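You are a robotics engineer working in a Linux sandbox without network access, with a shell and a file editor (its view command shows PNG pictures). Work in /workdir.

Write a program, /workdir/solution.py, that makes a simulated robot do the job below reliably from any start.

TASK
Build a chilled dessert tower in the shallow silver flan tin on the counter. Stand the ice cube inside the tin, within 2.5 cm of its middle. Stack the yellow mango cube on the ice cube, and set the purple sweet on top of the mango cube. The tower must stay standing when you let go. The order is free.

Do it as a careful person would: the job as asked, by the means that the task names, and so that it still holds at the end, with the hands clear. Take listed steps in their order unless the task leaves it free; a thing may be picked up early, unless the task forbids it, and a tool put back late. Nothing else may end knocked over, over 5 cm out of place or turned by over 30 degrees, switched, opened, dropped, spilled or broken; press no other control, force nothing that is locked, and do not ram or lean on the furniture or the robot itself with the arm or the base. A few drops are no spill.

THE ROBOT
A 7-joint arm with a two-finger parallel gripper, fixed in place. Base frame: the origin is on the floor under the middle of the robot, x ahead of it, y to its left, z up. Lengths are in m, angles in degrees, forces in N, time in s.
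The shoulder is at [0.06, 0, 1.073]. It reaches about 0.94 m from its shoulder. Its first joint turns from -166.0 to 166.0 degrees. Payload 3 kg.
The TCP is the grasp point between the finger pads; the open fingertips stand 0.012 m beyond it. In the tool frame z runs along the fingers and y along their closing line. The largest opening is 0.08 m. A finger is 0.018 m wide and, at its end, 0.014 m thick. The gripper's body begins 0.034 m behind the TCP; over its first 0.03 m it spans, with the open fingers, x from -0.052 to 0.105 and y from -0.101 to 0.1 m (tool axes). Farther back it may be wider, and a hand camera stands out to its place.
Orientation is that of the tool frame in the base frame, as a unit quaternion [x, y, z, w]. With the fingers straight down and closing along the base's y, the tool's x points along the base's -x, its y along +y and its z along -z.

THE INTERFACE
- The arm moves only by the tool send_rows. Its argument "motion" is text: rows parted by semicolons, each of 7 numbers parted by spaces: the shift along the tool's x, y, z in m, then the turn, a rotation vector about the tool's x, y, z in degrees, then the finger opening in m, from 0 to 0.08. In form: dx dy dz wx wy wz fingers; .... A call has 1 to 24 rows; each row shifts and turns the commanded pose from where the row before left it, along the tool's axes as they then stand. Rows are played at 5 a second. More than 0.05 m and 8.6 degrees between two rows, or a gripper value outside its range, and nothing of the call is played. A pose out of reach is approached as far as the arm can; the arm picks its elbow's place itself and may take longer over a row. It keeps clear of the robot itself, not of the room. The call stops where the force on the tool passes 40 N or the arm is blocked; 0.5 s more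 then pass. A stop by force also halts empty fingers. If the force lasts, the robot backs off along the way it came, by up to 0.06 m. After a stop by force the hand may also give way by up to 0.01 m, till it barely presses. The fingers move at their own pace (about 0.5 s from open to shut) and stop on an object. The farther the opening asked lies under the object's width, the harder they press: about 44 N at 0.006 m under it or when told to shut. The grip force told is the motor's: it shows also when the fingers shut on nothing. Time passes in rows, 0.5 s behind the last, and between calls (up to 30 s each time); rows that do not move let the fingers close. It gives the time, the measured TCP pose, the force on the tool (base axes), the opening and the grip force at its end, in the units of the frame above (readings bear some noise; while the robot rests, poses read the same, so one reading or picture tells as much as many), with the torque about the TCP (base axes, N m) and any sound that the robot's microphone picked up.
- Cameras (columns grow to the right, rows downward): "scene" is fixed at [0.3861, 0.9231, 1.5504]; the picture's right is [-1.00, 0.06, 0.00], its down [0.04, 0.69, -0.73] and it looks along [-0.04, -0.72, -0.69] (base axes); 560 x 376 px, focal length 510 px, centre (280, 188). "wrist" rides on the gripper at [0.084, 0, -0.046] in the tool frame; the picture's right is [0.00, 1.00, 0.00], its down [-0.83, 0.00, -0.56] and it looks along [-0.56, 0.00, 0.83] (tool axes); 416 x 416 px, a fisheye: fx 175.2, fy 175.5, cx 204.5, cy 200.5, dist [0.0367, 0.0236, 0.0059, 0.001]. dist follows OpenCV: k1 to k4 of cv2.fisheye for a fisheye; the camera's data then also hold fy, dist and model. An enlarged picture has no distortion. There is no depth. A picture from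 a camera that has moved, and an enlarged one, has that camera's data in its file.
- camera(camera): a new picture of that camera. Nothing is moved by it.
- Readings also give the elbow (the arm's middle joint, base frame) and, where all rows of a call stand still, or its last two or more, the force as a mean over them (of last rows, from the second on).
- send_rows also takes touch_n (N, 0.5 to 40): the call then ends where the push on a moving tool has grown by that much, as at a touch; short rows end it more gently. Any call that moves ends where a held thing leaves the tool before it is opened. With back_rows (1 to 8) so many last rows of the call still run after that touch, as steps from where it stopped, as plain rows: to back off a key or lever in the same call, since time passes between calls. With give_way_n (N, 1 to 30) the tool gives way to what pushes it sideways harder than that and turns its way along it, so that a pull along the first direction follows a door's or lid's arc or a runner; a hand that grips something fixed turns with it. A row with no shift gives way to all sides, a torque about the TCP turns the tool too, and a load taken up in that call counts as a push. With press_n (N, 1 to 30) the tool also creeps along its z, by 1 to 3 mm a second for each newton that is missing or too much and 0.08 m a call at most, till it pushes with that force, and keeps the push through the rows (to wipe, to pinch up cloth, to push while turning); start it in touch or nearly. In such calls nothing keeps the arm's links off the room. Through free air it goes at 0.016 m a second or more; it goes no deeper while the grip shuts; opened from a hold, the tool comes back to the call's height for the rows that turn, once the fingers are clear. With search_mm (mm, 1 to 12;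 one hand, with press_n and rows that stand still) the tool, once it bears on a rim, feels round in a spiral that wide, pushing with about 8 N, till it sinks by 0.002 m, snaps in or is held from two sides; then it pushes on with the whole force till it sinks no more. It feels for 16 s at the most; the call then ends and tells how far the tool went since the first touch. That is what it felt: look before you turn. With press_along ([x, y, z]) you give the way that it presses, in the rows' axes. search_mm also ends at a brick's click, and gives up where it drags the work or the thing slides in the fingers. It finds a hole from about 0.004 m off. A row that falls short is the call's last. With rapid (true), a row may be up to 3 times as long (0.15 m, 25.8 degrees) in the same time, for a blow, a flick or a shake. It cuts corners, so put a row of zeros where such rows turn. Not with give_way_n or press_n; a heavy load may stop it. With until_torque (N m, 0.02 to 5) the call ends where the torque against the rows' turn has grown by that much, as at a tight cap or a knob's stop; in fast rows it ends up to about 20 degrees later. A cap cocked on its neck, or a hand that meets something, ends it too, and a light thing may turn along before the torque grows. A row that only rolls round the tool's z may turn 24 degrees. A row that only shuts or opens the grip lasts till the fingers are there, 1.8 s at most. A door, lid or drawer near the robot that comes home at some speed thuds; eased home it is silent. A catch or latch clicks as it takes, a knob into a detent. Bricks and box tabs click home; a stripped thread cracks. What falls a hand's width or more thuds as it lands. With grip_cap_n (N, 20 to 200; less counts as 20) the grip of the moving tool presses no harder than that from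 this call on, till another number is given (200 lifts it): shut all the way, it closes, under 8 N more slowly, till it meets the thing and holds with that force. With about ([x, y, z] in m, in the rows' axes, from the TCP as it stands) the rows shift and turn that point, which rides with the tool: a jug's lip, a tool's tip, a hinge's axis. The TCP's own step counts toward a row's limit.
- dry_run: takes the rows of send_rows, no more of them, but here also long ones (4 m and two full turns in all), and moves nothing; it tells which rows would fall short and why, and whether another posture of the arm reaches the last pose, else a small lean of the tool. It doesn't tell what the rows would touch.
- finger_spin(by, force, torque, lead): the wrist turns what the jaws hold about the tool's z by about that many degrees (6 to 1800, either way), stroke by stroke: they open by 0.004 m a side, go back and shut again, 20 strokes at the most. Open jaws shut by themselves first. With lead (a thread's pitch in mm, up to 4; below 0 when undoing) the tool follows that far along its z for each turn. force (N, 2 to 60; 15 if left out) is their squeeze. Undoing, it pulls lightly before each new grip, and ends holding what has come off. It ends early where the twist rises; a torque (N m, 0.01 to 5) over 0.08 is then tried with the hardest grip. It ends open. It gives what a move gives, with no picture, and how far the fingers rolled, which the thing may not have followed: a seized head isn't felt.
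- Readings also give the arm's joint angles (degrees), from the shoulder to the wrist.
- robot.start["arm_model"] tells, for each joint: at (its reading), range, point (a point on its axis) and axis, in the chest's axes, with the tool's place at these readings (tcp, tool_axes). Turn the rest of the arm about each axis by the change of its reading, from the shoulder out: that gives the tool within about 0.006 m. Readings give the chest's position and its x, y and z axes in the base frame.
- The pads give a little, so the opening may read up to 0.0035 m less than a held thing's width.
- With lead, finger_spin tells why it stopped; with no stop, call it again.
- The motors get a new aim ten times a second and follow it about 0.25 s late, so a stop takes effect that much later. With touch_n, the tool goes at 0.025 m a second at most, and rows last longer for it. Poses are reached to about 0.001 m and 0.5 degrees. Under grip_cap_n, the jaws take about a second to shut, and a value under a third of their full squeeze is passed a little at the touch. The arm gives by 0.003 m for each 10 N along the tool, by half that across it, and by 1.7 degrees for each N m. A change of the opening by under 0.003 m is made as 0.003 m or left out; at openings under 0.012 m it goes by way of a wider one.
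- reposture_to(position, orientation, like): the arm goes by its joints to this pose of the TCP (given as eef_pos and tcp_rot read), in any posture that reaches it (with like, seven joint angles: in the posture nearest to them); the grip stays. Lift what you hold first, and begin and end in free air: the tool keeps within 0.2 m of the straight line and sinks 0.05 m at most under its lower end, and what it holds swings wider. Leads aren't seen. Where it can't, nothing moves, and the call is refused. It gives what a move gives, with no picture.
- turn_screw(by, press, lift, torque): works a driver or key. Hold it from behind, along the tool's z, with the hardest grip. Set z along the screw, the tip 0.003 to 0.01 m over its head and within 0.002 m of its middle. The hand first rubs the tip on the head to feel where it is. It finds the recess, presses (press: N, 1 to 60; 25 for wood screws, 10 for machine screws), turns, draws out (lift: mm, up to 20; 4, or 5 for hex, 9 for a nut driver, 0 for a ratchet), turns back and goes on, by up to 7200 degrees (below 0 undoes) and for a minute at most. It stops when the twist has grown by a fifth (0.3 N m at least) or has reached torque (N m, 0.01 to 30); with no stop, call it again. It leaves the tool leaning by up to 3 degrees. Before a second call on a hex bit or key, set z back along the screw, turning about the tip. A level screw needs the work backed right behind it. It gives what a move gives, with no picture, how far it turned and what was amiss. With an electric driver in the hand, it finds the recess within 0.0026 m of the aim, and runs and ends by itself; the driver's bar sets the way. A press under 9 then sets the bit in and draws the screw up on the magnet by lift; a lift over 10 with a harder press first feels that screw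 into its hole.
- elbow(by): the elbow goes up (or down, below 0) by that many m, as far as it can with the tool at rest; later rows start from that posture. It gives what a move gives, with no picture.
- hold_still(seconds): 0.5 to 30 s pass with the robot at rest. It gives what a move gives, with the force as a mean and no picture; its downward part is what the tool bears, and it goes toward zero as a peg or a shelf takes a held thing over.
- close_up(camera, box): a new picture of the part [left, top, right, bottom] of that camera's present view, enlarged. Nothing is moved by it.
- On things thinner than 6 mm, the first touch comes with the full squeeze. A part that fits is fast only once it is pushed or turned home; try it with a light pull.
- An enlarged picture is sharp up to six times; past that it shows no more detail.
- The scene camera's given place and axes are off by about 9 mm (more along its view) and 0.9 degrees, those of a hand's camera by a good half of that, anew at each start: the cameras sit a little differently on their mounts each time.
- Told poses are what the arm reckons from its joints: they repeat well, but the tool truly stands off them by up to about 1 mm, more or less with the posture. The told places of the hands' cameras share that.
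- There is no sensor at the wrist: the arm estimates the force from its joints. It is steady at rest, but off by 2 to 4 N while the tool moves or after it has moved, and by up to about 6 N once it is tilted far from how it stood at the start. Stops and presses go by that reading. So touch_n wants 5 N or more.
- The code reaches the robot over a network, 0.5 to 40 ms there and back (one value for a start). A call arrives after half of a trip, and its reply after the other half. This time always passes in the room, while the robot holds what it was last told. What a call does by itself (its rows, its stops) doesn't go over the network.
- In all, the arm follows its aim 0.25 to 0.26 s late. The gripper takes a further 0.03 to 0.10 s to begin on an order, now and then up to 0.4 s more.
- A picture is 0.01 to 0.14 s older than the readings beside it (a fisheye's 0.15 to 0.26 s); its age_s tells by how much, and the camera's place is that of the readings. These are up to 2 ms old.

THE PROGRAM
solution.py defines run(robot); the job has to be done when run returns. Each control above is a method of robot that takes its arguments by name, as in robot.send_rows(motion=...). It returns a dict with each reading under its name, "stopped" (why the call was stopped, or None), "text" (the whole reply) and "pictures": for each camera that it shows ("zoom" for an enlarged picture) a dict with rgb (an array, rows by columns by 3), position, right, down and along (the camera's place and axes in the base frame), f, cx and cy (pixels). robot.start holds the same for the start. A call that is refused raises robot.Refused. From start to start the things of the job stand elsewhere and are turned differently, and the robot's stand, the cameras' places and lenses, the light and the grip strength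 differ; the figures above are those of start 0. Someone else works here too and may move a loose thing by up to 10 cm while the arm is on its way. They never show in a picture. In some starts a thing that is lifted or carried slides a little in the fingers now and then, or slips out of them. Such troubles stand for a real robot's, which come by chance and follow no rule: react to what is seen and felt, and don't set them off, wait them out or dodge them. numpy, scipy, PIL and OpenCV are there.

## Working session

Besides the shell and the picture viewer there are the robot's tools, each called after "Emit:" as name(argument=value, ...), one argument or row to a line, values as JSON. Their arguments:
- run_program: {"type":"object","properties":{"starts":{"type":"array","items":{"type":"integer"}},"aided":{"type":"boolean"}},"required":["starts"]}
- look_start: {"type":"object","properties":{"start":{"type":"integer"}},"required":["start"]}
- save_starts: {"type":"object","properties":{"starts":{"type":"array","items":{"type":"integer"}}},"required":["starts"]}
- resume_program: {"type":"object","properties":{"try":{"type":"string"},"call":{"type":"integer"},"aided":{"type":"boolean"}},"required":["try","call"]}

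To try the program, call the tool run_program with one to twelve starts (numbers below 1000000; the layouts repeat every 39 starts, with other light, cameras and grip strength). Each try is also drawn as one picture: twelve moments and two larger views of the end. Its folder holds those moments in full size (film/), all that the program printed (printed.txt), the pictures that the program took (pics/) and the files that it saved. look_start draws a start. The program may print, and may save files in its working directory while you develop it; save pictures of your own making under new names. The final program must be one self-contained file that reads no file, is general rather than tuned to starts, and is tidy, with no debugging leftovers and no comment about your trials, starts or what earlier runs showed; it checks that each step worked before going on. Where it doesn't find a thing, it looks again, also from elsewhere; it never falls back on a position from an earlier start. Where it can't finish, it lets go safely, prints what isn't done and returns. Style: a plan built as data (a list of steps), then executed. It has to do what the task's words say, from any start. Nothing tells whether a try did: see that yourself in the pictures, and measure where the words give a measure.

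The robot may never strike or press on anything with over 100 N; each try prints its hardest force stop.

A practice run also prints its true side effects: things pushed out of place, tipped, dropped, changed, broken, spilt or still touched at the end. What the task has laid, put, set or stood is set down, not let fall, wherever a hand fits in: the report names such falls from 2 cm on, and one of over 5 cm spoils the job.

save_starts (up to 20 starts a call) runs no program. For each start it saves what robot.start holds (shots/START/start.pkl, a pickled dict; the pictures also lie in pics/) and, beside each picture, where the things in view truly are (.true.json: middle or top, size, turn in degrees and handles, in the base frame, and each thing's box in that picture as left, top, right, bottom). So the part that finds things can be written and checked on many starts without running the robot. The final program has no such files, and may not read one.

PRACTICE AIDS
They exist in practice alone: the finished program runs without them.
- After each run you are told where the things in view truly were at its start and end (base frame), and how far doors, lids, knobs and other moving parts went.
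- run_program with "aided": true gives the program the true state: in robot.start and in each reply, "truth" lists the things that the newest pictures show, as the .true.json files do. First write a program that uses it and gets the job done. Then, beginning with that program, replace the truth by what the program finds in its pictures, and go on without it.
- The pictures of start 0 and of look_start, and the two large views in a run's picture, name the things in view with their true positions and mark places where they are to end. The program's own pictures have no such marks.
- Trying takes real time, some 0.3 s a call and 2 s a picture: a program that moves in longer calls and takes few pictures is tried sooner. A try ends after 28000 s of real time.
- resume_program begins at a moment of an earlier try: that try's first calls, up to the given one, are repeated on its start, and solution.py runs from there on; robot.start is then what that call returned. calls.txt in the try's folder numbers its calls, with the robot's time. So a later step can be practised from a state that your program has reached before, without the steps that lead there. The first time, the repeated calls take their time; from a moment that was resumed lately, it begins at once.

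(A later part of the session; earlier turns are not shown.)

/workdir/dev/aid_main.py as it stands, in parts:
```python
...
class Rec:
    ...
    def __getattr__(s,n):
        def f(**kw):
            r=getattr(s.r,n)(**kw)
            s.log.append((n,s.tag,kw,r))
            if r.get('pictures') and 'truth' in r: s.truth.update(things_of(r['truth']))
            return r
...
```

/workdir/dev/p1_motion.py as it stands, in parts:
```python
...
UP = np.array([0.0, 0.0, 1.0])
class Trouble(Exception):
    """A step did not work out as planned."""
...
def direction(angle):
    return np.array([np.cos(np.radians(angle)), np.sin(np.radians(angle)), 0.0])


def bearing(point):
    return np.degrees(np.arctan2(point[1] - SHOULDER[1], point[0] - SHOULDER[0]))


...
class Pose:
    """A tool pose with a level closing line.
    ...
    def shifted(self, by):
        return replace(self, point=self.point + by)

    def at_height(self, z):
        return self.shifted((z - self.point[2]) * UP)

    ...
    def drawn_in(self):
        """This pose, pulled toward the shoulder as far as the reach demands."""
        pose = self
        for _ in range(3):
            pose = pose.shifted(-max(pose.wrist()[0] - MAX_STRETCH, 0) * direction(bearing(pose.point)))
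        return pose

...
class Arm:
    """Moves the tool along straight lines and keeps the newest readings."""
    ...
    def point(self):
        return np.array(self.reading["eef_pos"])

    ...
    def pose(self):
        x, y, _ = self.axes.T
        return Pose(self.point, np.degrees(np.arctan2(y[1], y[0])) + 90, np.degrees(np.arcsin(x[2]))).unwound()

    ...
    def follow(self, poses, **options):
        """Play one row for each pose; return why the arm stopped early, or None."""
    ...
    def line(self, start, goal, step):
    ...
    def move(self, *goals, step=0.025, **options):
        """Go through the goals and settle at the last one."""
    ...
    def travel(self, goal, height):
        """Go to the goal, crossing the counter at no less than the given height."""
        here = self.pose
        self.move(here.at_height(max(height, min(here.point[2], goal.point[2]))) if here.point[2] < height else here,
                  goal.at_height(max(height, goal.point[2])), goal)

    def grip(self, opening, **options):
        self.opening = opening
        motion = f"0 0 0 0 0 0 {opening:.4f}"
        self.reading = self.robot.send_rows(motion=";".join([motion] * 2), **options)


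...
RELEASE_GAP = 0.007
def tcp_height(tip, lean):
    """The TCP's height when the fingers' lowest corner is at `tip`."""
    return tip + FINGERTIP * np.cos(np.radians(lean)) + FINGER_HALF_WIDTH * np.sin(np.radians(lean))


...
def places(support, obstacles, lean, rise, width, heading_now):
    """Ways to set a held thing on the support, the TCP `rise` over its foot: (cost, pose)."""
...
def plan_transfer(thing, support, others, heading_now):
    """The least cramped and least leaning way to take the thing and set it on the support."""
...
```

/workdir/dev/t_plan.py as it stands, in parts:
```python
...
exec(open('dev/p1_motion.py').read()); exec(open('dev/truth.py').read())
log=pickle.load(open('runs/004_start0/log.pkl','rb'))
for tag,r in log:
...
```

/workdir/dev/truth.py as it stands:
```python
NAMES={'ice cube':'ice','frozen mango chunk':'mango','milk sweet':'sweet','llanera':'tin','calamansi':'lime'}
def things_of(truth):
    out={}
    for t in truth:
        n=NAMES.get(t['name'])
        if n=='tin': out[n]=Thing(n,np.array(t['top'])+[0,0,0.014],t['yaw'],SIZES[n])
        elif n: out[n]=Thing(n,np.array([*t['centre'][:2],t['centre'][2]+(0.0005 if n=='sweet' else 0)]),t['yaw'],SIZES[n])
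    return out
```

Emit:
run_program(
  starts=[0,37,13],
  aided=true,
)

```text
start 0: the program ran to its end; ended at 67 s after 73 calls; force stops 0; side effects: none; picture: runs/005_start0/film.png
truly, at the start (base frame, m): ice cube middle [0.344, 0.419, 0.913], turned -112.0 degrees; llanera top [0.506, 0.498, 0.904], turned -137.0 degrees; frozen mango chunk middle [0.442, 0.332, 0.91], turned -26.0 degrees; milk sweet middle [0.589, 0.378, 0.906], turned -10.0 degrees
truly, at the end (base frame, m): ice cube middle [0.506, 0.497, 0.917], turned -47.0 degrees; llanera top [0.506, 0.498, 0.904], turned -137.0 degrees; frozen mango chunk middle [0.505, 0.498, 0.94], turned -47.0 degrees; milk sweet middle [0.505, 0.498, 0.956], turned -47.0 degrees; flan mould middle [0.506, 0.498, 0.918], turned -137.0 degrees; calamansi middle [0.53, 0.615, 0.913], turned -135.0 degrees
, -47.0)]
   near mango in hand [ 0.1 -0.2  4.8] w 0.0221 F [0.3 1.1 0.8] [(0, -47.0)]
  touch stopped in row 10: the force on the tool changed by as much as was asked; the commanded pose now lies on the row's line, as far along as the tool got [0.2 0.4 0.1] [0.3 1.1 0.8] [0.  2.6 1.6]
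t: 41.1
eef_pos: [0.5055, 0.4985, 0.9451]
tcp_rot: [0.917, -0.398, 0.004, 0.0]
wrist_force: [0.0, 2.6, 1.6]
wrist_torque: [-0.26, -0.07, -0.14]
gripper_width: 0.0221
finger_force: 43.7
joint angles: [51.7, 28.2, -3.9, 98.1, 1.8, 53.7, -85.9]
elbow: [0.2017, 0.1711, 1.3129]
joints allow a turn about the tool's z of: [230.0, -130.0]
chest position: [0.0, -0.0001, 1.073]
chest axes: [[1.0, 0.0, 0.0], [0.0, 1.0, 0.0], [0.0, 0.0, 1.0]]
stopped in row 10: the force on the tool changed by as much as was asked; the commanded pose now lies on the row's line, as far along as the tool got
   touch mango in hand [ 0.7 -0.   5.1] w 0.0221 F [0.  2.6 1.6] [(1, -47.0)]
  eased [-0.1  2.3  0.9]
  end [-0.001  0.001  0.023]
sweet Transfer(pick=Pose(point=array([0.589, 0.378, 0.914]), heading=np.float64(-10.000000000000028), lean=0), place=Pose(point=array([0.505, 0.498, 0.964]), heading=np.float64(-47.0), lean=0), width=0.02, opening=0.04, cost=np.float64(0.3696184275672881))
   grip sweet in hand [-0.  -0.7  7.4] w 0.019 F [ 0.3  0.6 -0.5] [(0, -10.0)]
   lift sweet in hand [-0.1 -0.7  7.1] w 0.019 F [ 0.9 -0.1 -0.1] [(0, -10.0)]
   over sweet in hand [-0.2  0.1  7.3] w 0.019 F [ 1.2  0.3 -1.4] [(0, -47.0)]
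   near sweet in hand [0.4 0.  7.2] w 0.019 F [ 1.3 -0.3 -0.5] [(0, -47.0)]
  touch stopped in row 10: the force on the tool changed by as much as was asked; the commanded pose now lies on the row's line, as far along as the tool got [0.3 0.1 0.3] [ 1.3 -0.3 -0.5] [-0.2  0.5 -0.8]
t: 61.2
eef_pos: [0.5055, 0.498, 0.9641]
tcp_rot: [0.917, -0.398, 0.004, -0.003]
wrist_force: [-0.2, 0.5, -0.8]
wrist_torque: [-0.16, -0.1, -0.28]
gripper_width: 0.019
finger_force: 44.0
joint angles: [51.0, 26.6, -3.1, 97.8, 1.3, 55.2, -85.7]
elbow: [0.1991, 0.164, 1.3189]
joints allow a turn about the tool's z of: [230.0, -130.0]
chest position: [0.0, -0.0001, 1.073]
chest axes: [[1.0, 0.0, 0.0], [0.0, 1.0, 0.0], [0.0, 0.0, 1.0]]
stopped in row 10: the force on the tool changed by as much as was asked; the commanded pose now lies on the row's line, as far along as the tool got
   touch sweet in hand [ 0.3 -0.3  7.6] w 0.019 F [-0.2  0.5 -0.8] [(0, -47.0)]
  eased [ 0.3  0.7 -0.7]
  end [0.     0.     0.0165]

start 37: the program ran to its end; ended at 73 s after 74 calls; force stops 0; side effects: none; picture: runs/005_start37/film.png
truly, at the start (base frame, m): ice cube middle [0.019, 0.806, 0.913], turned 148.0 degrees; llanera top [-0.017, 0.899, 0.904], turned 5.0 degrees; frozen mango chunk middle [0.152, 0.719, 0.91], turned -164.0 degrees; milk sweet middle [0.111, 0.648, 0.906], turned 12.0 degrees
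truly, at the end (base frame, m): ice cube middle [-0.017, 0.9, 0.917], turned -175.0 degrees; llanera top [-0.017, 0.899, 0.904], turned 5.0 degrees; frozen mango chunk middle [-0.017, 0.899, 0.94], turned -85.0 degrees; milk sweet middle [-0.017, 0.899, 0.956], turned 95.0 degrees; flan mould middle [-0.017, 0.899, 0.918], turned 5.0 degrees; calamansi middle [0.1, 0.844, 0.913], turned -90.0 degrees
 -0.3  1.2] [(0, -85.0)]
  touch stopped in row 10: the force on the tool changed by as much as was asked; the commanded pose now lies on the row's line, as far along as the tool got [-0.3 -0.4 -0.2] [-2.6 -0.3  1.2] [-0.7 -0.2  1.7]
t: 45.4
eef_pos: [-0.0173, 0.8991, 0.9486]
tcp_rot: [0.648, 0.707, 0.194, -0.209]
wrist_force: [-0.7, -0.2, 1.7]
wrist_torque: [0.12, 0.02, -0.09]
gripper_width: 0.0221
finger_force: 34.6
joint angles: [81.4, 75.1, 40.2, 34.8, -46.4, 45.4, -168.2]
elbow: [0.056, 0.326, 1.0929]
joints allow a turn about the tool's z of: [300.0, -40.0]
chest position: [0.0001, -0.0001, 1.0729]
chest axes: [[1.0, 0.0, 0.0], [0.0, 1.0, 0.0], [0.0, 0.0, 1.0]]
stopped in row 10: the force on the tool changed by as much as was asked; the commanded pose now lies on the row's line, as far along as the tool got
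   touch mango in hand [-4.8  0.3  7.1] w 0.0221 F [-0.7 -0.2  1.7] [(0, -85.0)]
  eased [-0.8  0.1  1. ]
  end [0.    0.    0.023]
sweet Transfer(pick=Pose(point=array([0.111    , 0.648    , 0.9169658]), heading=np.float64(12.0), lean=33), place=Pose(point=array([-0.017    ,  0.899    ,  0.9669658]), heading=np.float64(95.00000000000003), lean=33), width=0.02, opening=0.04, cost=np.float64(4.954968040370122))
   grip sweet in hand [-4.9 -0.   7.8] w 0.0193 F [-0.8 -1.6  2.3] [(0, 12.0)]
   lift sweet in hand [-5.3 -0.1  8.5] w 0.0193 F [-0.2 -1.1  0.8] [(0, 12.0)]
   over sweet in hand [-5.7  1.1  8. ] w 0.0193 F [-0.6 -1.   1.1] [(0, 95.0)]
   near sweet in hand [-5.2  0.7  7.8] w 0.0193 F [ 1.  -1.9  2.2] [(0, 95.0)]
  touch stopped in row 11: the force on the tool changed by as much as was asked; the commanded pose now lies on the row's line, as far along as the tool got [ 0.6 -0.1  0.2] [ 1.  -1.9  2.2] [-0.8 -0.1  4.8]
t: 67.8
eef_pos: [-0.0175, 0.8993, 0.9665]
tcp_rot: [0.646, 0.708, 0.194, -0.209]
wrist_force: [-0.8, -0.1, 4.8]
wrist_torque: [-0.1, -0.06, -0.22]
gripper_width: 0.0193
finger_force: 34.8
joint angles: [81.4, 73.9, 40.7, 34.4, -46.0, 46.8, -168.8]
elbow: [0.055, 0.3249, 1.1001]
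joints allow a turn about the tool's z of: [300.0, -40.0]
chest position: [0.0001, -0.0001, 1.0729]
chest axes: [[1.0, 0.0, 0.0], [0.0, 1.0, 0.0001], [0.0, -0.0001, 1.0]]
stopped in row 11: the force on the tool changed by as much as was asked; the commanded pose now lies on the row's line, as far along as the tool got
   touch sweet in hand [-5.8  0.4  8.2] w 0.0193 F [-0.8 -0.1  4.8] [(0, 95.0)]
  eased [-1.9 -0.1  4. ]
  end [0.     0.     0.0165]

start 13: the program ran to its end; ended at 62 s after 73 calls; force stops 0; side effects: none; picture: runs/005_start13/film.png
truly, at the start (base frame, m): ice cube middle [0.346, 0.337, 0.913], turned -60.0 degrees; llanera top [0.369, 0.43, 0.904], turned -54.0 degrees; frozen mango chunk middle [0.465, 0.354, 0.91], turned 72.0 degrees; milk sweet middle [0.313, 0.37, 0.906], turned -149.0 degrees; flan mould middle [0.369, 0.43, 0.918], turned -54.0 degrees; calamansi middle [0.539, 0.398, 0.913], turned -135.0 degrees
truly, at the end (base frame, m): ice cube middle [0.37, 0.43, 0.917], turned -144.0 degrees; llanera top [0.369, 0.43, 0.904], turned -54.0 degrees; frozen mango chunk middle [0.371, 0.43, 0.94], turned 36.0 degrees; milk sweet middle [0.372, 0.43, 0.956], turned -144.0 degrees; flan mould middle [0.369, 0.43, 0.918], turned -54.0 degrees; calamansi middle [0.539, 0.398, 0.913], turned -135.0 degrees
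go in hand [ 0.5 -1.   5.7] w 0.0224 F [-1.5  0.9  0.6] [(0, 36.0)]
  touch stopped in row 9: the force on the tool changed by as much as was asked; the commanded pose now lies on the row's line, as far along as the tool got [ 0.3 -0.5 -0. ] [-1.5  0.9  0.6] [-1.1  0.3  2.3]
t: 39.0
eef_pos: [0.3705, 0.4303, 0.9458]
tcp_rot: [-0.306, 0.952, -0.001, 0.001]
wrist_force: [-1.1, 0.3, 2.3]
wrist_torque: [-0.03, -0.02, 0.15]
gripper_width: 0.0224
finger_force: 26.5
joint angles: [37.4, 7.2, 16.9, 130.0, -3.2, 43.0, 20.9]
elbow: [0.1391, 0.0909, 1.377]
joints allow a turn about the tool's z of: [100.0, -230.0]
chest position: [-0.0001, -0.0001, 1.0731]
chest axes: [[1.0, 0.0, 0.0], [0.0, 1.0, 0.0], [0.0, 0.0, 1.0]]
stopped in row 9: the force on the tool changed by as much as was asked; the commanded pose now lies on the row's line, as far along as the tool got
   touch mango in hand [-0.2 -0.5  5.8] w 0.0224 F [-1.1  0.3  2.3] [(0, 36.0)]
  eased [-0.5 -0.2  1.4]
  end [0.001 0.    0.023]
sweet Transfer(pick=Pose(point=array([0.313, 0.37 , 0.914]), heading=np.float64(-149.0), lean=0), place=Pose(point=array([0.371, 0.43 , 0.964]), heading=np.float64(-144.0), lean=0), width=0.02, opening=0.04, cost=np.float64(0.04818842346433953))
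   grip sweet in hand [ 0.8 -0.2  7.6] w 0.0192 F [-0.6  0.9  0. ] [(0, -149.0)]
   lift sweet in hand [ 0.8 -0.1  6.7] w 0.0192 F [-1.6  0.5  1. ] [(0, -149.0)]
   over sweet in hand [ 1.3 -0.3  6.5] w 0.0192 F [-0.7 -0.3 -0.1] [(0, -144.0)]
   near sweet in hand [ 0.9 -0.2  7.2] w 0.0192 F [-0.8  0.  -0.2] [(0, -144.0)]
  touch stopped in row 9: the force on the tool changed by as much as was asked; the commanded pose now lies on the row's line, as far along as the tool got [ 0.1 -0.1  0.5] [-0.8  0.  -0.2] [-0.7  0.6  1.7]
t: 57.1
eef_pos: [0.372, 0.4309, 0.9635]
tcp_rot: [-0.31, 0.951, 0.002, 0.003]
wrist_force: [-0.7, 0.6, 1.7]
wrist_torque: [-0.19, 0.22, 0.14]
gripper_width: 0.0192
finger_force: 26.6
joint angles: [36.0, 5.5, 18.3, 129.3, -2.5, 45.2, 19.8]
elbow: [0.1322, 0.0839, 1.3801]
joints allow a turn about the tool's z of: [100.0, -230.0]
chest position: [-0.0001, -0.0001, 1.0731]
chest axes: [[1.0, 0.0, 0.0], [0.0, 1.0, 0.0], [0.0, 0.0, 1.0]]
stopped in row 9: the force on the tool changed by as much as was asked; the commanded pose now lies on the row's line, as far along as the tool got
   touch sweet in hand [ 1.4 -0.2  7. ] w 0.0192 F [-0.7  0.6  1.7] [(0, -144.0)]
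  eased [-0.6  0.6  0.6]
  end [0.001  0.     0.0165]
```

View /workdir/runs/005_start37/film.png

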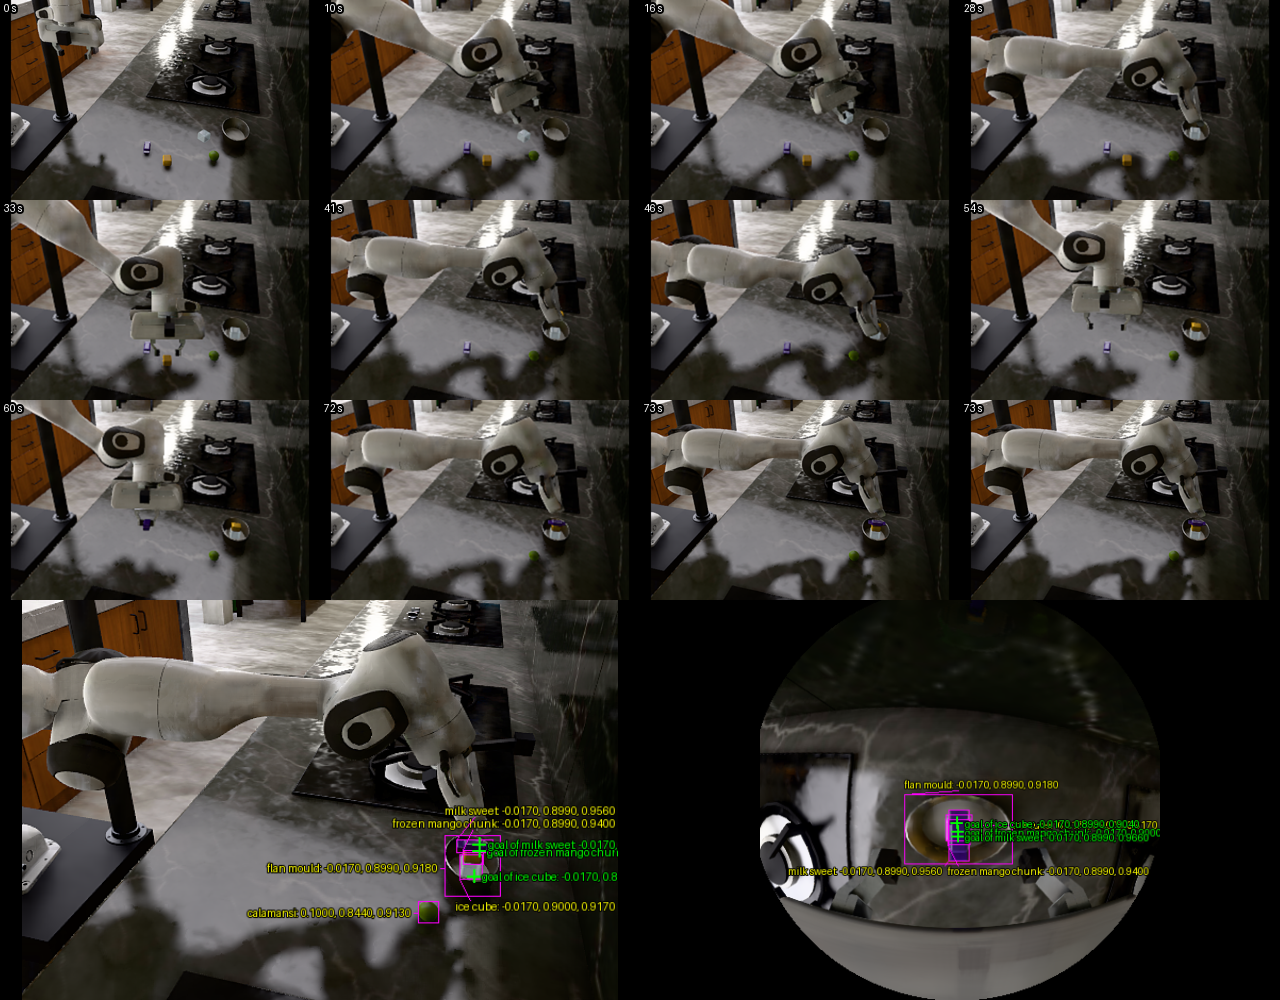

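```bash
cd /workdir; grep -hE "MOVED|TROUBLE" runs/005*/printed.txt; cat > dev/sheet.py <<'E'
import sys,pickle,cv2,numpy as np
st,log=pickle.load(open(sys.argv[1]+'/log.pkl','rb'))
kind=sys.argv[2]; ims=[]
for n,tag,kw,r in log:
    for c,p in r.get('pictures',{}).items():
        if c==kind:
            o=np.zeros((416,416,3),np.uint8); i=p['rgb'][:416,:416,::-1]; o[:i.shape[0],:i.shape[1]]=i
            o=cv2.resize(o,(320,320),interpolation=cv2.INTER_AREA)
            cv2.putText(o,tag,(3,15),0,.5,(0,255,0),1); ims.append(o)
ims+=[ims[0]*0]*4
cv2.imwrite('dev/a.png',np.vstack([np.hstack(ims[r*5:r*5+5]) for r in range(len(ims)//5)]))
E
python dev/sheet.py runs/005_start0 zoom
```

```text
(no output)
```

View /workdir/dev/a.png

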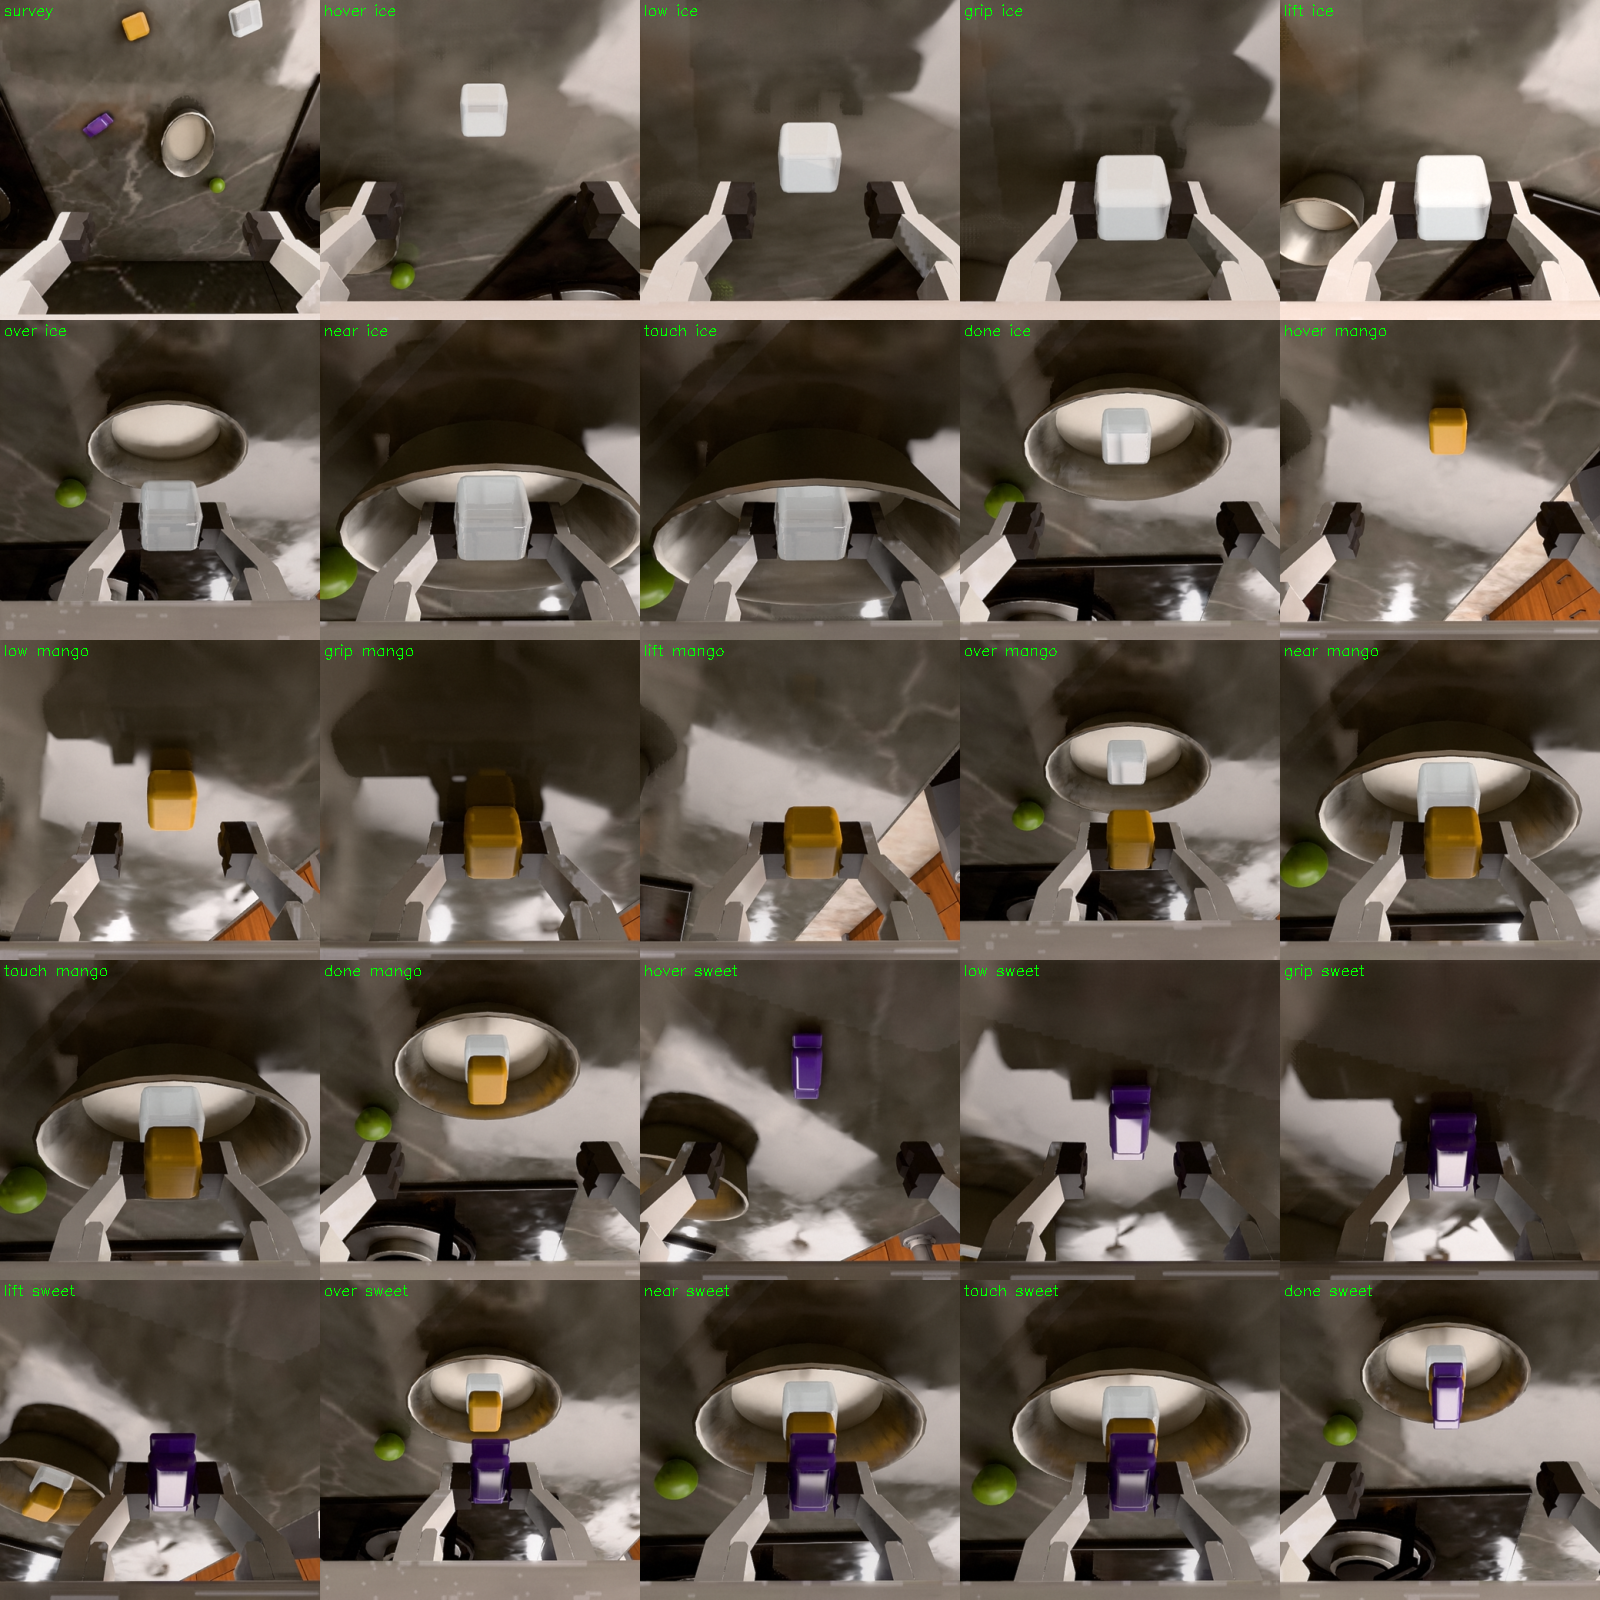

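```bash
cd /workdir; cat > dev/aid_main.py <<'E'
import pickle
class Rec:
    def __init__(s,robot): s.r=robot; s.start=robot.start; s.log=[]; s.Refused=robot.Refused; s.truth={}; s.tag=''
    def __getattr__(s,n):
        def f(**kw):
            r=getattr(s.r,n)(**kw)
            s.log.append((n,s.tag,kw,r))
            if r.get('pictures') and 'truth' in r: s.truth.update(things_of(r['truth']))
            return r
        return f
def proj(p,P):
    q=(P-p['position'])@np.array([p['right'],p['down'],p['along']]).T
    if 'dist' not in p: return q[:2]/q[2]*p['f']+[p['cx'],p['cy']],q[2]
    r=np.hypot(*q[:2]); t=np.arctan2(r,q[2]); k=p['dist']; td=t*(1+k[0]*t**2+k[1]*t**4+k[2]*t**6+k[3]*t**8)
    return q[:2]/r*td*[p['f'],p['fy']]+[p['cx'],p['cy']],np.linalg.norm(q)
def run(robot):
    R=Rec(robot); R.truth=things_of(robot.start['truth']); arm=Arm(R)
    F=open('dbg.txt','w')
    def dbg(*a): print(*a,file=F,flush=True)
    def look(tag,box=(120,130,290,320),fish=False):
        R.tag=tag
        old=dict(R.truth)
        if fish: r=R.camera(camera='wrist')
        if box: R.close_up(camera='wrist',box=list(box))
        for k,v in R.truth.items():
            if k in old and k!=held and np.linalg.norm(v.centre-old[k].centre)>0.003: print('MOVED',k,'at',tag,'t',arm.reading['t'],np.round(old[k].centre,3),np.round(v.centre,3))
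        if held: dbg('  ',tag,arm.reading['t'],'in hand',np.round(1000*(R.truth[held].centre-arm.point)@arm.axes,1),'w',arm.width,'F',arm.force,[ (t.get('tilt'),t['yaw']) for t in R.log[-1][3]['truth'] if NAMES.get(t['name'])==held])
        if fish: return r['pictures']['wrist']
    def zoom(cam,p,n,tag):
        uv,d=proj(p,R.truth[n].centre); h=p['f']*(0.085 if n=='tin' else 0.05)/d
        H,W=p['rgb'].shape[:2]
        if cam=='wrist' and np.linalg.norm(uv-[p['cx'],p['cy']])>195: return
        R.tag=tag+' '+n
        try: R.close_up(camera=cam,box=[int(v) for v in (max(uv[0]-h,0),max(uv[1]-h,0),min(uv[0]+h,W),min(uv[1]+h,H))])
        except robot.Refused as e: print('refused',e)
    held=None
    try:
        T=R.truth
        for n in ('ice','tin'): zoom('scene',robot.start['pictures']['scene'],n,'scene')
        mid=np.mean([T[k].centre for k in('ice','mango','sweet','tin')],axis=0)
        for i,(rel,z) in enumerate(((-260,1.12),(-180,1.14),(-90,1.08))):
            h=bearing(mid)+rel
            v=Pose(np.array([*mid[:2],z])+0.07*direction(h),h,0).drawn_in()
            arm.travel(v,1.05); p=look('survey',None,True)
            for n in('ice','mango','sweet','tin'): zoom('wrist',p,n,'survey')
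        for n,sup in(('ice','tin'),('mango','ice'),('sweet','mango')):
          for attempt in range(3):
           try:
            def plan(): return plan_transfer(T[n],T[sup],[v for k,v in T.items() if k!=n],arm.pose.heading)
            for i in range(4):
                c=T[n].centre; b=plan(); arm.opening=0.08
                arm.travel(b.pick.shifted(0.07*UP),0.99); look('hover '+n,fish=True)
                if np.linalg.norm(T[n].centre-c)>0.002: continue
                arm.opening=b.opening
                arm.move(b.pick.at_height(tcp_height(T[n].top+0.008,b.pick.lean))); look('low '+n)
                if np.linalg.norm(T[n].centre-c)<0.002: break
            dbg(n,b)
            arm.move(b.pick,step=0.01)
            arm.grip(0.0); held=n; rise=arm.point[2]-T[n].foot
            look('grip '+n)
            arm.move(b.pick.at_height(1.0)); look('lift '+n)
            for i in range(4):
                c=T[sup].centre
                around=[v for k,v in T.items() if k!=n and(k!=sup or k=='tin')]
                place=min(places(T[sup],around,b.pick.lean,rise,b.width,arm.pose.heading),key=lambda o:o[0])[1]
                arm.travel(place.at_height(max(T[sup].top,0.936)+rise+0.045),1.0); look('over '+n,(110,110,300,330),True)
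                if np.linalg.norm(T[sup].centre-c)<0.002: break
            if arm.width<0.005: raise Trouble('empty')
            off=T[n].centre-arm.point
            place=replace(place,point=np.array([*(place.point-off)[:2],T[sup].seat+T[n].size[2]/2-off[2]]))
            arm.move(place.shifted(0.008*UP),step=0.01); look('near '+n)
            f0=arm.force
            s=arm.follow(arm.line(arm.pose,place.shifted(-0.005*UP),0.001),touch_n=6)
            dbg('  touch',s,np.round(1000*(arm.point-place.point),1),f0,arm.force)
            look('touch '+n)
            arm.grip(b.width+RELEASE_GAP); held=None
            arm.move(arm.pose.shifted(0.07*UP),step=0.01); arm.grip(0.08); look('done '+n,fish=True)
            print(n,np.round(1000*(T[n].centre-T[sup].centre)),end=' ')
            break
           except Trouble as e:
            print('TROUBLE',n,arm.reading['t'],e); dbg(arm.reading['text']); held=None; arm.grip(0.08); arm.move(arm.pose.at_height(1.03)); look('trouble '+n,fish=True); R.camera(camera='scene')
        R.tag='end';R.camera(camera='scene')
    finally:
        pickle.dump((robot.start,R.log),open('log.pkl','wb'))
E
cat dev/p1_motion.py dev/truth.py dev/aid_main.py > solution.py
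```

```text
(no output)
```

Emit:
run_program(
  starts=[1,2,3,4,5,6,8,10,12,20,28,31],
  aided=true,
)

```text
start 1: the program ran to its end; ended at 75 s after 87 calls; force stops 0; side effects: none; picture: runs/006_start1/film.png
truly, at the start (base frame, m): ice cube middle [0.033, 0.804, 0.913], turned -91.0 degrees; llanera top [0.085, 0.531, 0.904], turned 129.0 degrees; frozen mango chunk middle [0.09, 0.701, 0.91], turned 38.0 degrees; milk sweet middle [0.191, 0.806, 0.906], turned 52.0 degrees; flan mould middle [0.085, 0.531, 0.918], turned 129.0 degrees
truly, at the end (base frame, m): ice cube middle [0.085, 0.532, 0.917], turned -141.0 degrees; llanera top [0.085, 0.531, 0.904], turned 129.0 degrees; frozen mango chunk middle [0.085, 0.532, 0.94], turned 39.0 degrees; milk sweet middle [0.085, 0.532, 0.956], turned 39.0 degrees; flan mould middle [0.085, 0.531, 0.918], turned 129.0 degrees; calamansi middle [0.025, 0.86, 0.913], turned -90.0 degrees
ice [ 0.  1. -1.] mango [ 0.  0. 23.] sweet [ 0.  0. 16.]

start 2: the program ran to its end; ended at 83 s after 87 calls; force stops 0; side effects: none; picture: runs/006_start2/film.png
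truly, at the start (base frame, m): ice cube middle [0.125, 0.444, 0.913], turned 171.0 degrees; llanera top [0.086, 0.745, 0.904], turned 91.0 degrees; frozen mango chunk middle [0.374, 0.365, 0.91], turned 32.0 degrees; milk sweet middle [0.401, 0.42, 0.906], turned -147.0 degrees; far hob left knob middle [0.762, 0.47, 0.917], turned to 0.0 degrees (shut 0.0, open 160.0)
truly, at the end (base frame, m): ice cube middle [0.086, 0.745, 0.917], turned -179.0 degrees; llanera top [0.086, 0.745, 0.904], turned 91.0 degrees; frozen mango chunk middle [0.086, 0.745, 0.94], turned 1.0 degrees; milk sweet middle [0.086, 0.744, 0.956], turned -179.0 degrees; flan mould middle [0.086, 0.745, 0.918], turned 91.0 degrees; calamansi middle [0.25, 0.682, 0.913], turned -90.0 degrees
truly, parts that move: far hob left knob turns from 0 (shut) to 160 (open) degrees: 0 at the start, 0 to 0 on the way, 0 at the end
ice [ 0.  0. -1.] mango [ 0. -1. 23.] sweet [ 0. -1. 16.]

start 3: the program ran to its end; ended at 75 s after 88 calls; force stops 0; side effects: none; picture: runs/006_start3/film.png
truly, at the start (base frame, m): ice cube middle [0.5, 0.609, 0.913], turned -169.0 degrees; llanera top [0.484, 0.459, 0.904], turned -117.0 degrees; frozen mango chunk middle [0.661, 0.374, 0.91], turned -66.0 degrees; milk sweet middle [0.377, 0.421, 0.906], turned -177.0 degrees; middle hob right knob middle [0.19, 0.828, 0.917], turned to 0.0 degrees (shut 0.0, open 160.0); middle hob left knob middle [0.121, 0.897, 0.917], turned to 0.0 degrees (shut 0.0, open 160.0)
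truly, at the end (base frame, m): ice cube middle [0.485, 0.46, 0.917], turned -117.0 degrees; llanera top [0.485, 0.459, 0.904], turned -117.0 degrees; frozen mango chunk middle [0.484, 0.46, 0.94], turned -26.0 degrees; milk sweet middle [0.485, 0.46, 0.956], turned 154.0 degrees; flan mould middle [0.485, 0.459, 0.918], turned -117.0 degrees; calamansi middle [0.656, 0.56, 0.913], turned -135.0 degrees
truly, parts that move: middle hob right knob turns from 0 (shut) to 160 (open) degrees: 0 at the start, 0 to 0 on the way, 0 at the end; middle hob left knob turns from 0 (shut) to 160 (open) degrees: 0 at the start, 0 to 0 on the way, 0 at the end
ice [ 0.  0. -1.] mango [ 0.  0. 23.] sweet [ 1.  0. 16.]

start 4: the program ran to its end; ended at 78 s after 88 calls; force stops 0; side effects: none; picture: runs/006_start4/film.png
truly, at the start (base frame, m): ice cube middle [0.01, 0.813, 0.913], turned 162.0 degrees; llanera top [0.157, 0.659, 0.904], turned -180.0 degrees; frozen mango chunk middle [0.161, 0.568, 0.91], turned -137.0 degrees; milk sweet middle [0.044, 0.553, 0.906], turned -6.0 degrees; flan mould middle [0.157, 0.659, 0.918], turned -180.0 degrees
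truly, at the end (base frame, m): ice cube middle [0.157, 0.66, 0.917], turned 180.0 degrees; llanera top [0.157, 0.659, 0.904], turned -179.0 degrees; frozen mango chunk middle [0.157, 0.66, 0.94], turned -89.0 degrees; milk sweet middle [0.158, 0.66, 0.956], turned 1.0 degrees; flan mould middle [0.157, 0.659, 0.918], turned -179.0 degrees; calamansi middle [0.11, 0.86, 0.913], turned -90.0 degrees
ice [ 0.  1. -1.] mango [ 0.  0. 23.] sweet [ 1.  0. 16.]

start 5: the program ran to its end; ended at 79 s after 87 calls; force stops 0; side effects: none; picture: runs/006_start5/film.png
truly, at the start (base frame, m): ice cube middle [0.431, 0.548, 0.913], turned -3.0 degrees; llanera top [0.569, 0.648, 0.904], turned -17.0 degrees; frozen mango chunk middle [0.519, 0.328, 0.91], turned -75.0 degrees; milk sweet middle [0.722, 0.441, 0.906], turned 49.0 degrees
truly, at the end (base frame, m): ice cube middle [0.569, 0.649, 0.917], turned 73.0 degrees; llanera top [0.569, 0.648, 0.904], turned -17.0 degrees; frozen mango chunk middle [0.569, 0.649, 0.94], turned -26.0 degrees; milk sweet middle [0.568, 0.648, 0.956], turned 64.0 degrees; flan mould middle [0.569, 0.648, 0.918], turned -17.0 degrees; calamansi middle [0.662, 0.554, 0.913], turned -135.0 degrees; middle hob right knob middle [0.19, 0.828, 0.917], turned to 0.0 degrees (shut 0.0, open 160.0)
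truly, parts that move: middle hob right knob turns from 0 (shut) to 160 (open) degrees: 0 at the start, 0 to 0 on the way, 0 at the end
ice [ 0.  0. -1.] mango [-1.  0. 23.] sweet [-1. -1. 16.]

start 6: the program ran to its end; ended at 76 s after 87 calls; force stops 0; side effects: none; picture: runs/006_start6/film.png
truly, at the start (base frame, m): ice cube middle [0.32, 0.411, 0.913], turned -165.0 degrees; llanera top [0.434, 0.567, 0.904], turned 57.0 degrees; frozen mango chunk middle [0.605, 0.284, 0.91], turned -27.0 degrees; milk sweet middle [0.641, 0.322, 0.906], turned -89.0 degrees; flan mould middle [0.434, 0.567, 0.918], turned 57.0 degrees; calamansi middle [0.571, 0.43, 0.913], turned -135.0 degrees
truly, at the end (base frame, m): ice cube middle [0.435, 0.569, 0.917], turned -122.0 degrees; llanera top [0.434, 0.567, 0.904], turned 57.0 degrees; frozen mango chunk middle [0.436, 0.57, 0.94], turned 58.0 degrees; milk sweet middle [0.436, 0.569, 0.956], turned -122.0 degrees; flan mould middle [0.434, 0.567, 0.918], turned 57.0 degrees; calamansi middle [0.571, 0.43, 0.913], turned -135.0 degrees; middle hob right knob middle [0.119, 0.828, 0.917], turned to 0.0 degrees (shut 0.0, open 160.0)
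truly, parts that move: middle hob right knob turns from 0 (shut) to 160 (open) degrees: 0 at the start, 0 to 0 on the way, 0 at the end
ice [ 1.  1. -1.] mango [ 1.  0. 23.] sweet [ 0. -1. 16.]

start 8: the program ran to its end; ended at 84 s after 89 calls; force stops 0; side effects: none; picture: runs/006_start8/film.png
truly, at the start (base frame, m): ice cube middle [0.058, 0.559, 0.913], turned -12.0 degrees; llanera top [0.089, 0.848, 0.904], turned -13.0 degrees; frozen mango chunk middle [0.23, 0.77, 0.91], turned 59.0 degrees; milk sweet middle [0.013, 0.683, 0.906], turned 108.0 degrees
truly, at the end (base frame, m): ice cube middle [0.089, 0.849, 0.917], turned 77.0 degrees; llanera top [0.089, 0.848, 0.904], turned -13.0 degrees; frozen mango chunk middle [0.089, 0.847, 0.94], turned 77.0 degrees; milk sweet middle [0.089, 0.847, 0.956], turned -103.0 degrees; flan mould middle [0.089, 0.848, 0.918], turned -13.0 degrees; calamansi middle [0.1, 0.93, 0.913], turned -90.0 degrees
truly, parts that move: far hob left knob turns from 0 (shut) to 160 (open) degrees: 0 at the start, 0 to 0 on the way, 0 at the end
ice [ 1.  0. -1.] mango [-1. -2. 23.] sweet [ 0.  0. 16.]

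start 10: the program crashed; ended at 44 s after 50 calls; force stops 0; side effects: none; picture: runs/006_start10/film.png
truly, at the start (base frame, m): ice cube middle [0.404, 0.6, 0.913], turned 176.0 degrees; llanera top [0.429, 0.271, 0.904], turned 52.0 degrees; frozen mango chunk middle [0.67, 0.302, 0.91], turned -99.0 degrees; milk sweet middle [0.561, 0.242, 0.906], turned 85.0 degrees; flan mould middle [0.429, 0.271, 0.918], turned 52.0 degrees
truly, at the end (base frame, m): ice cube middle [0.43, 0.27, 0.917], turned -128.0 degrees; llanera top [0.429, 0.271, 0.904], turned 53.0 degrees; frozen mango chunk middle [0.67, 0.302, 0.91], turned -99.0 degrees; milk sweet middle [0.561, 0.242, 0.906], turned 85.0 degrees; calamansi middle [0.602, 0.461, 0.913], turned -135.0 degrees; flan mould middle [0.429, 0.271, 0.918], turned 53.0 degrees; far hob left knob middle [0.906, 0.041, 0.917], turned to 0.0 degrees (shut 0.0, open 160.0)
truly, parts that move: middle hob right knob turns from 0 (shut) to 160 (open) degrees: 0 at the start, 0 to 0 on the way, 0 at the end; far hob left knob turns from 0 (shut) to 160 (open) degrees: 0 at the start, 0 to 0 on the way, 0 at the end; far hob right knob turns from 0 (shut) to 160 (open) degrees: 0 at the start, 0 to 0 on the way, 0 at the end
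ice [ 1. -1. -1.] TROUBLE mango 40.7 the arm fell short of a pose
Traceback (most recent call last):
  File "solution.py", line 385, in run
    arm.move(b.pick,step=0.01)
    ~~~~~~~~^^^^^^^^^^^^^^^^^^
  File "solution.py", line 175, in move
    raise Trouble("the arm fell short of a pose")
<run_path>.Trouble: the arm fell short of a pose

During handling of the above exception, another exception occurred:

Traceback (most recent call last):
  File "solution.py", line 408, in run
    print('TROUBLE',n,arm.reading['t'],e); dbg(arm.reading['text']); held=None; arm.grip(0.08); arm.move(arm.pose.at_height(1.03)); look('trouble '+n,fish=True); R.camera(camera='scene')
                                                                                                ~~~~~~~~^^^^^^^^^^^^^^^^^^^^^^^^^^
  File "solution.py", line 175, in move
    raise Trouble("the arm fell short of a pose")
<run_path>.Trouble: the arm fell short of a pose

start 12: the program ran to its end; ended at 95 s after 99 calls; force stops 0; side effects: none; picture: runs/006_start12/film.png
truly, at the start (base frame, m): ice cube middle [0.633, 0.489, 0.913], turned -102.0 degrees; llanera top [0.593, 0.634, 0.904], turned -148.0 degrees; frozen mango chunk middle [0.774, 0.414, 0.91], turned -151.0 degrees; milk sweet middle [0.445, 0.262, 0.906], turned 43.0 degrees; flan mould middle [0.593, 0.634, 0.918], turned -148.0 degrees; calamansi middle [0.699, 0.557, 0.913], turned -135.0 degrees
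truly, at the end (base frame, m): ice cube middle [0.594, 0.634, 0.917], turned -158.0 degrees; frozen mango chunk middle [0.594, 0.635, 0.94], turned -158.0 degrees; milk sweet middle [0.594, 0.636, 0.956], turned 22.0 degrees; flan mould middle [0.593, 0.634, 0.918], turned -148.0 degrees; calamansi middle [0.699, 0.557, 0.913], turned -135.0 degrees
truly, parts that move: far hob left knob turns from 0 (shut) to 160 (open) degrees: 0 at the start, 0 to 0 on the way, 0 at the end
ice [ 0.  0. -1.] TROUBLE mango 47.2 the arm fell short of a pose
mango [ 0.  1. 23.] sweet [ 0.  1. 16.]

start 20: the program ran to its end; ended at 79 s after 88 calls; force stops 0; side effects: none; picture: runs/006_start20/film.png
truly, at the start (base frame, m): ice cube middle [0.479, 0.513, 0.913], turned -6.0 degrees; llanera top [0.61, 0.37, 0.904], turned -71.0 degrees; frozen mango chunk middle [0.799, 0.351, 0.91], turned -24.0 degrees; milk sweet middle [0.698, 0.279, 0.906], turned 21.0 degrees
truly, at the end (base frame, m): ice cube middle [0.612, 0.371, 0.917], turned -71.0 degrees; llanera top [0.61, 0.37, 0.904], turned -71.0 degrees; frozen mango chunk middle [0.612, 0.371, 0.94], turned 19.0 degrees; milk sweet middle [0.612, 0.371, 0.956], turned 19.0 degrees; flan mould middle [0.61, 0.37, 0.918], turned -71.0 degrees; calamansi middle [0.664, 0.552, 0.913], turned -135.0 degrees
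truly, parts that move: middle hob right knob turns from 0 (shut) to 160 (open) degrees: 0 at the start, 0 to 0 on the way, 0 at the end; far hob left knob turns from 0 (shut) to 160 (open) degrees: 0 at the start, 0 to 0 on the way, 0 at the end
ice [ 2.  1. -1.] mango [ 0.  0. 23.] sweet [ 0.  0. 16.]

start 28: the program ran to its end; ended at 77 s after 87 calls; force stops 0; side effects: none; picture: runs/006_start28/film.png
truly, at the start (base frame, m): ice cube middle [0.373, 0.443, 0.913], turned 171.0 degrees; llanera top [0.709, 0.494, 0.904], turned 100.0 degrees; frozen mango chunk middle [0.651, 0.61, 0.91], turned -180.0 degrees; milk sweet middle [0.44, 0.485, 0.906], turned -126.0 degrees; calamansi middle [0.607, 0.539, 0.913], turned -135.0 degrees
truly, at the end (base frame, m): ice cube middle [0.708, 0.495, 0.917], turned -170.0 degrees; llanera top [0.709, 0.494, 0.904], turned 100.0 degrees; frozen mango chunk middle [0.71, 0.495, 0.94], turned -171.0 degrees; milk sweet middle [0.709, 0.496, 0.956], turned -171.0 degrees; flan mould middle [0.709, 0.494, 0.918], turned 100.0 degrees; calamansi middle [0.607, 0.539, 0.913], turned -135.0 degrees
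truly, parts that move: middle hob right knob turns from 0 (shut) to 160 (open) degrees: 0 at the start, 0 to 0 on the way, 0 at the end
ice [ 0.  0. -1.] mango [ 1.  1. 23.] sweet [-1.  1. 16.]

start 31: the program crashed; ended at 67 s after 72 calls; force stops 0; side effects: none; picture: runs/006_start31/film.png
truly, at the start (base frame, m): ice cube middle [0.487, 0.411, 0.913], turned 20.0 degrees; llanera top [0.369, 0.447, 0.904], turned -41.0 degrees; frozen mango chunk middle [0.788, 0.447, 0.91], turned -171.0 degrees; milk sweet middle [0.679, 0.308, 0.906], turned 105.0 degrees; flan mould middle [0.369, 0.447, 0.918], turned -41.0 degrees; calamansi middle [0.6, 0.617, 0.913], turned -135.0 degrees
truly, at the end (base frame, m): ice cube middle [0.37, 0.448, 0.917], turned -40.0 degrees; llanera top [0.369, 0.447, 0.904], turned -41.0 degrees; frozen mango chunk middle [0.37, 0.449, 0.94], turned -131.0 degrees; milk sweet middle [0.679, 0.308, 0.906], turned 105.0 degrees; calamansi middle [0.6, 0.617, 0.913], turned -135.0 degrees; flan mould middle [0.369, 0.447, 0.918], turned -41.0 degrees
truly, parts that move: far hob left knob turns from 0 (shut) to 160 (open) degrees: 0 at the start, 0 to 0 on the way, 0 at the end
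ice [ 1.  1. -1.] mango [ 0.  1. 23.] TROUBLE sweet 64.0 the arm fell short of a pose
Traceback (most recent call last):
  File "solution.py", line 385, in run
    arm.move(b.pick,step=0.01)
    ~~~~~~~~^^^^^^^^^^^^^^^^^^
  File "solution.py", line 175, in move
    raise Trouble("the arm fell short of a pose")
<run_path>.Trouble: the arm fell short of a pose

During handling of the above exception, another exception occurred:

Traceback (most recent call last):
  File "solution.py", line 408, in run
    print('TROUBLE',n,arm.reading['t'],e); dbg(arm.reading['text']); held=None; arm.grip(0.08); arm.move(arm.pose.at_height(1.03)); look('trouble '+n,fish=True); R.camera(camera='scene')
                                                                                                ~~~~~~~~^^^^^^^^^^^^^^^^^^^^^^^^^^
  File "solution.py", line 175, in move
    raise Trouble("the arm fell short of a pose")
<run_path>.Trouble: the arm fell short of a pose
```

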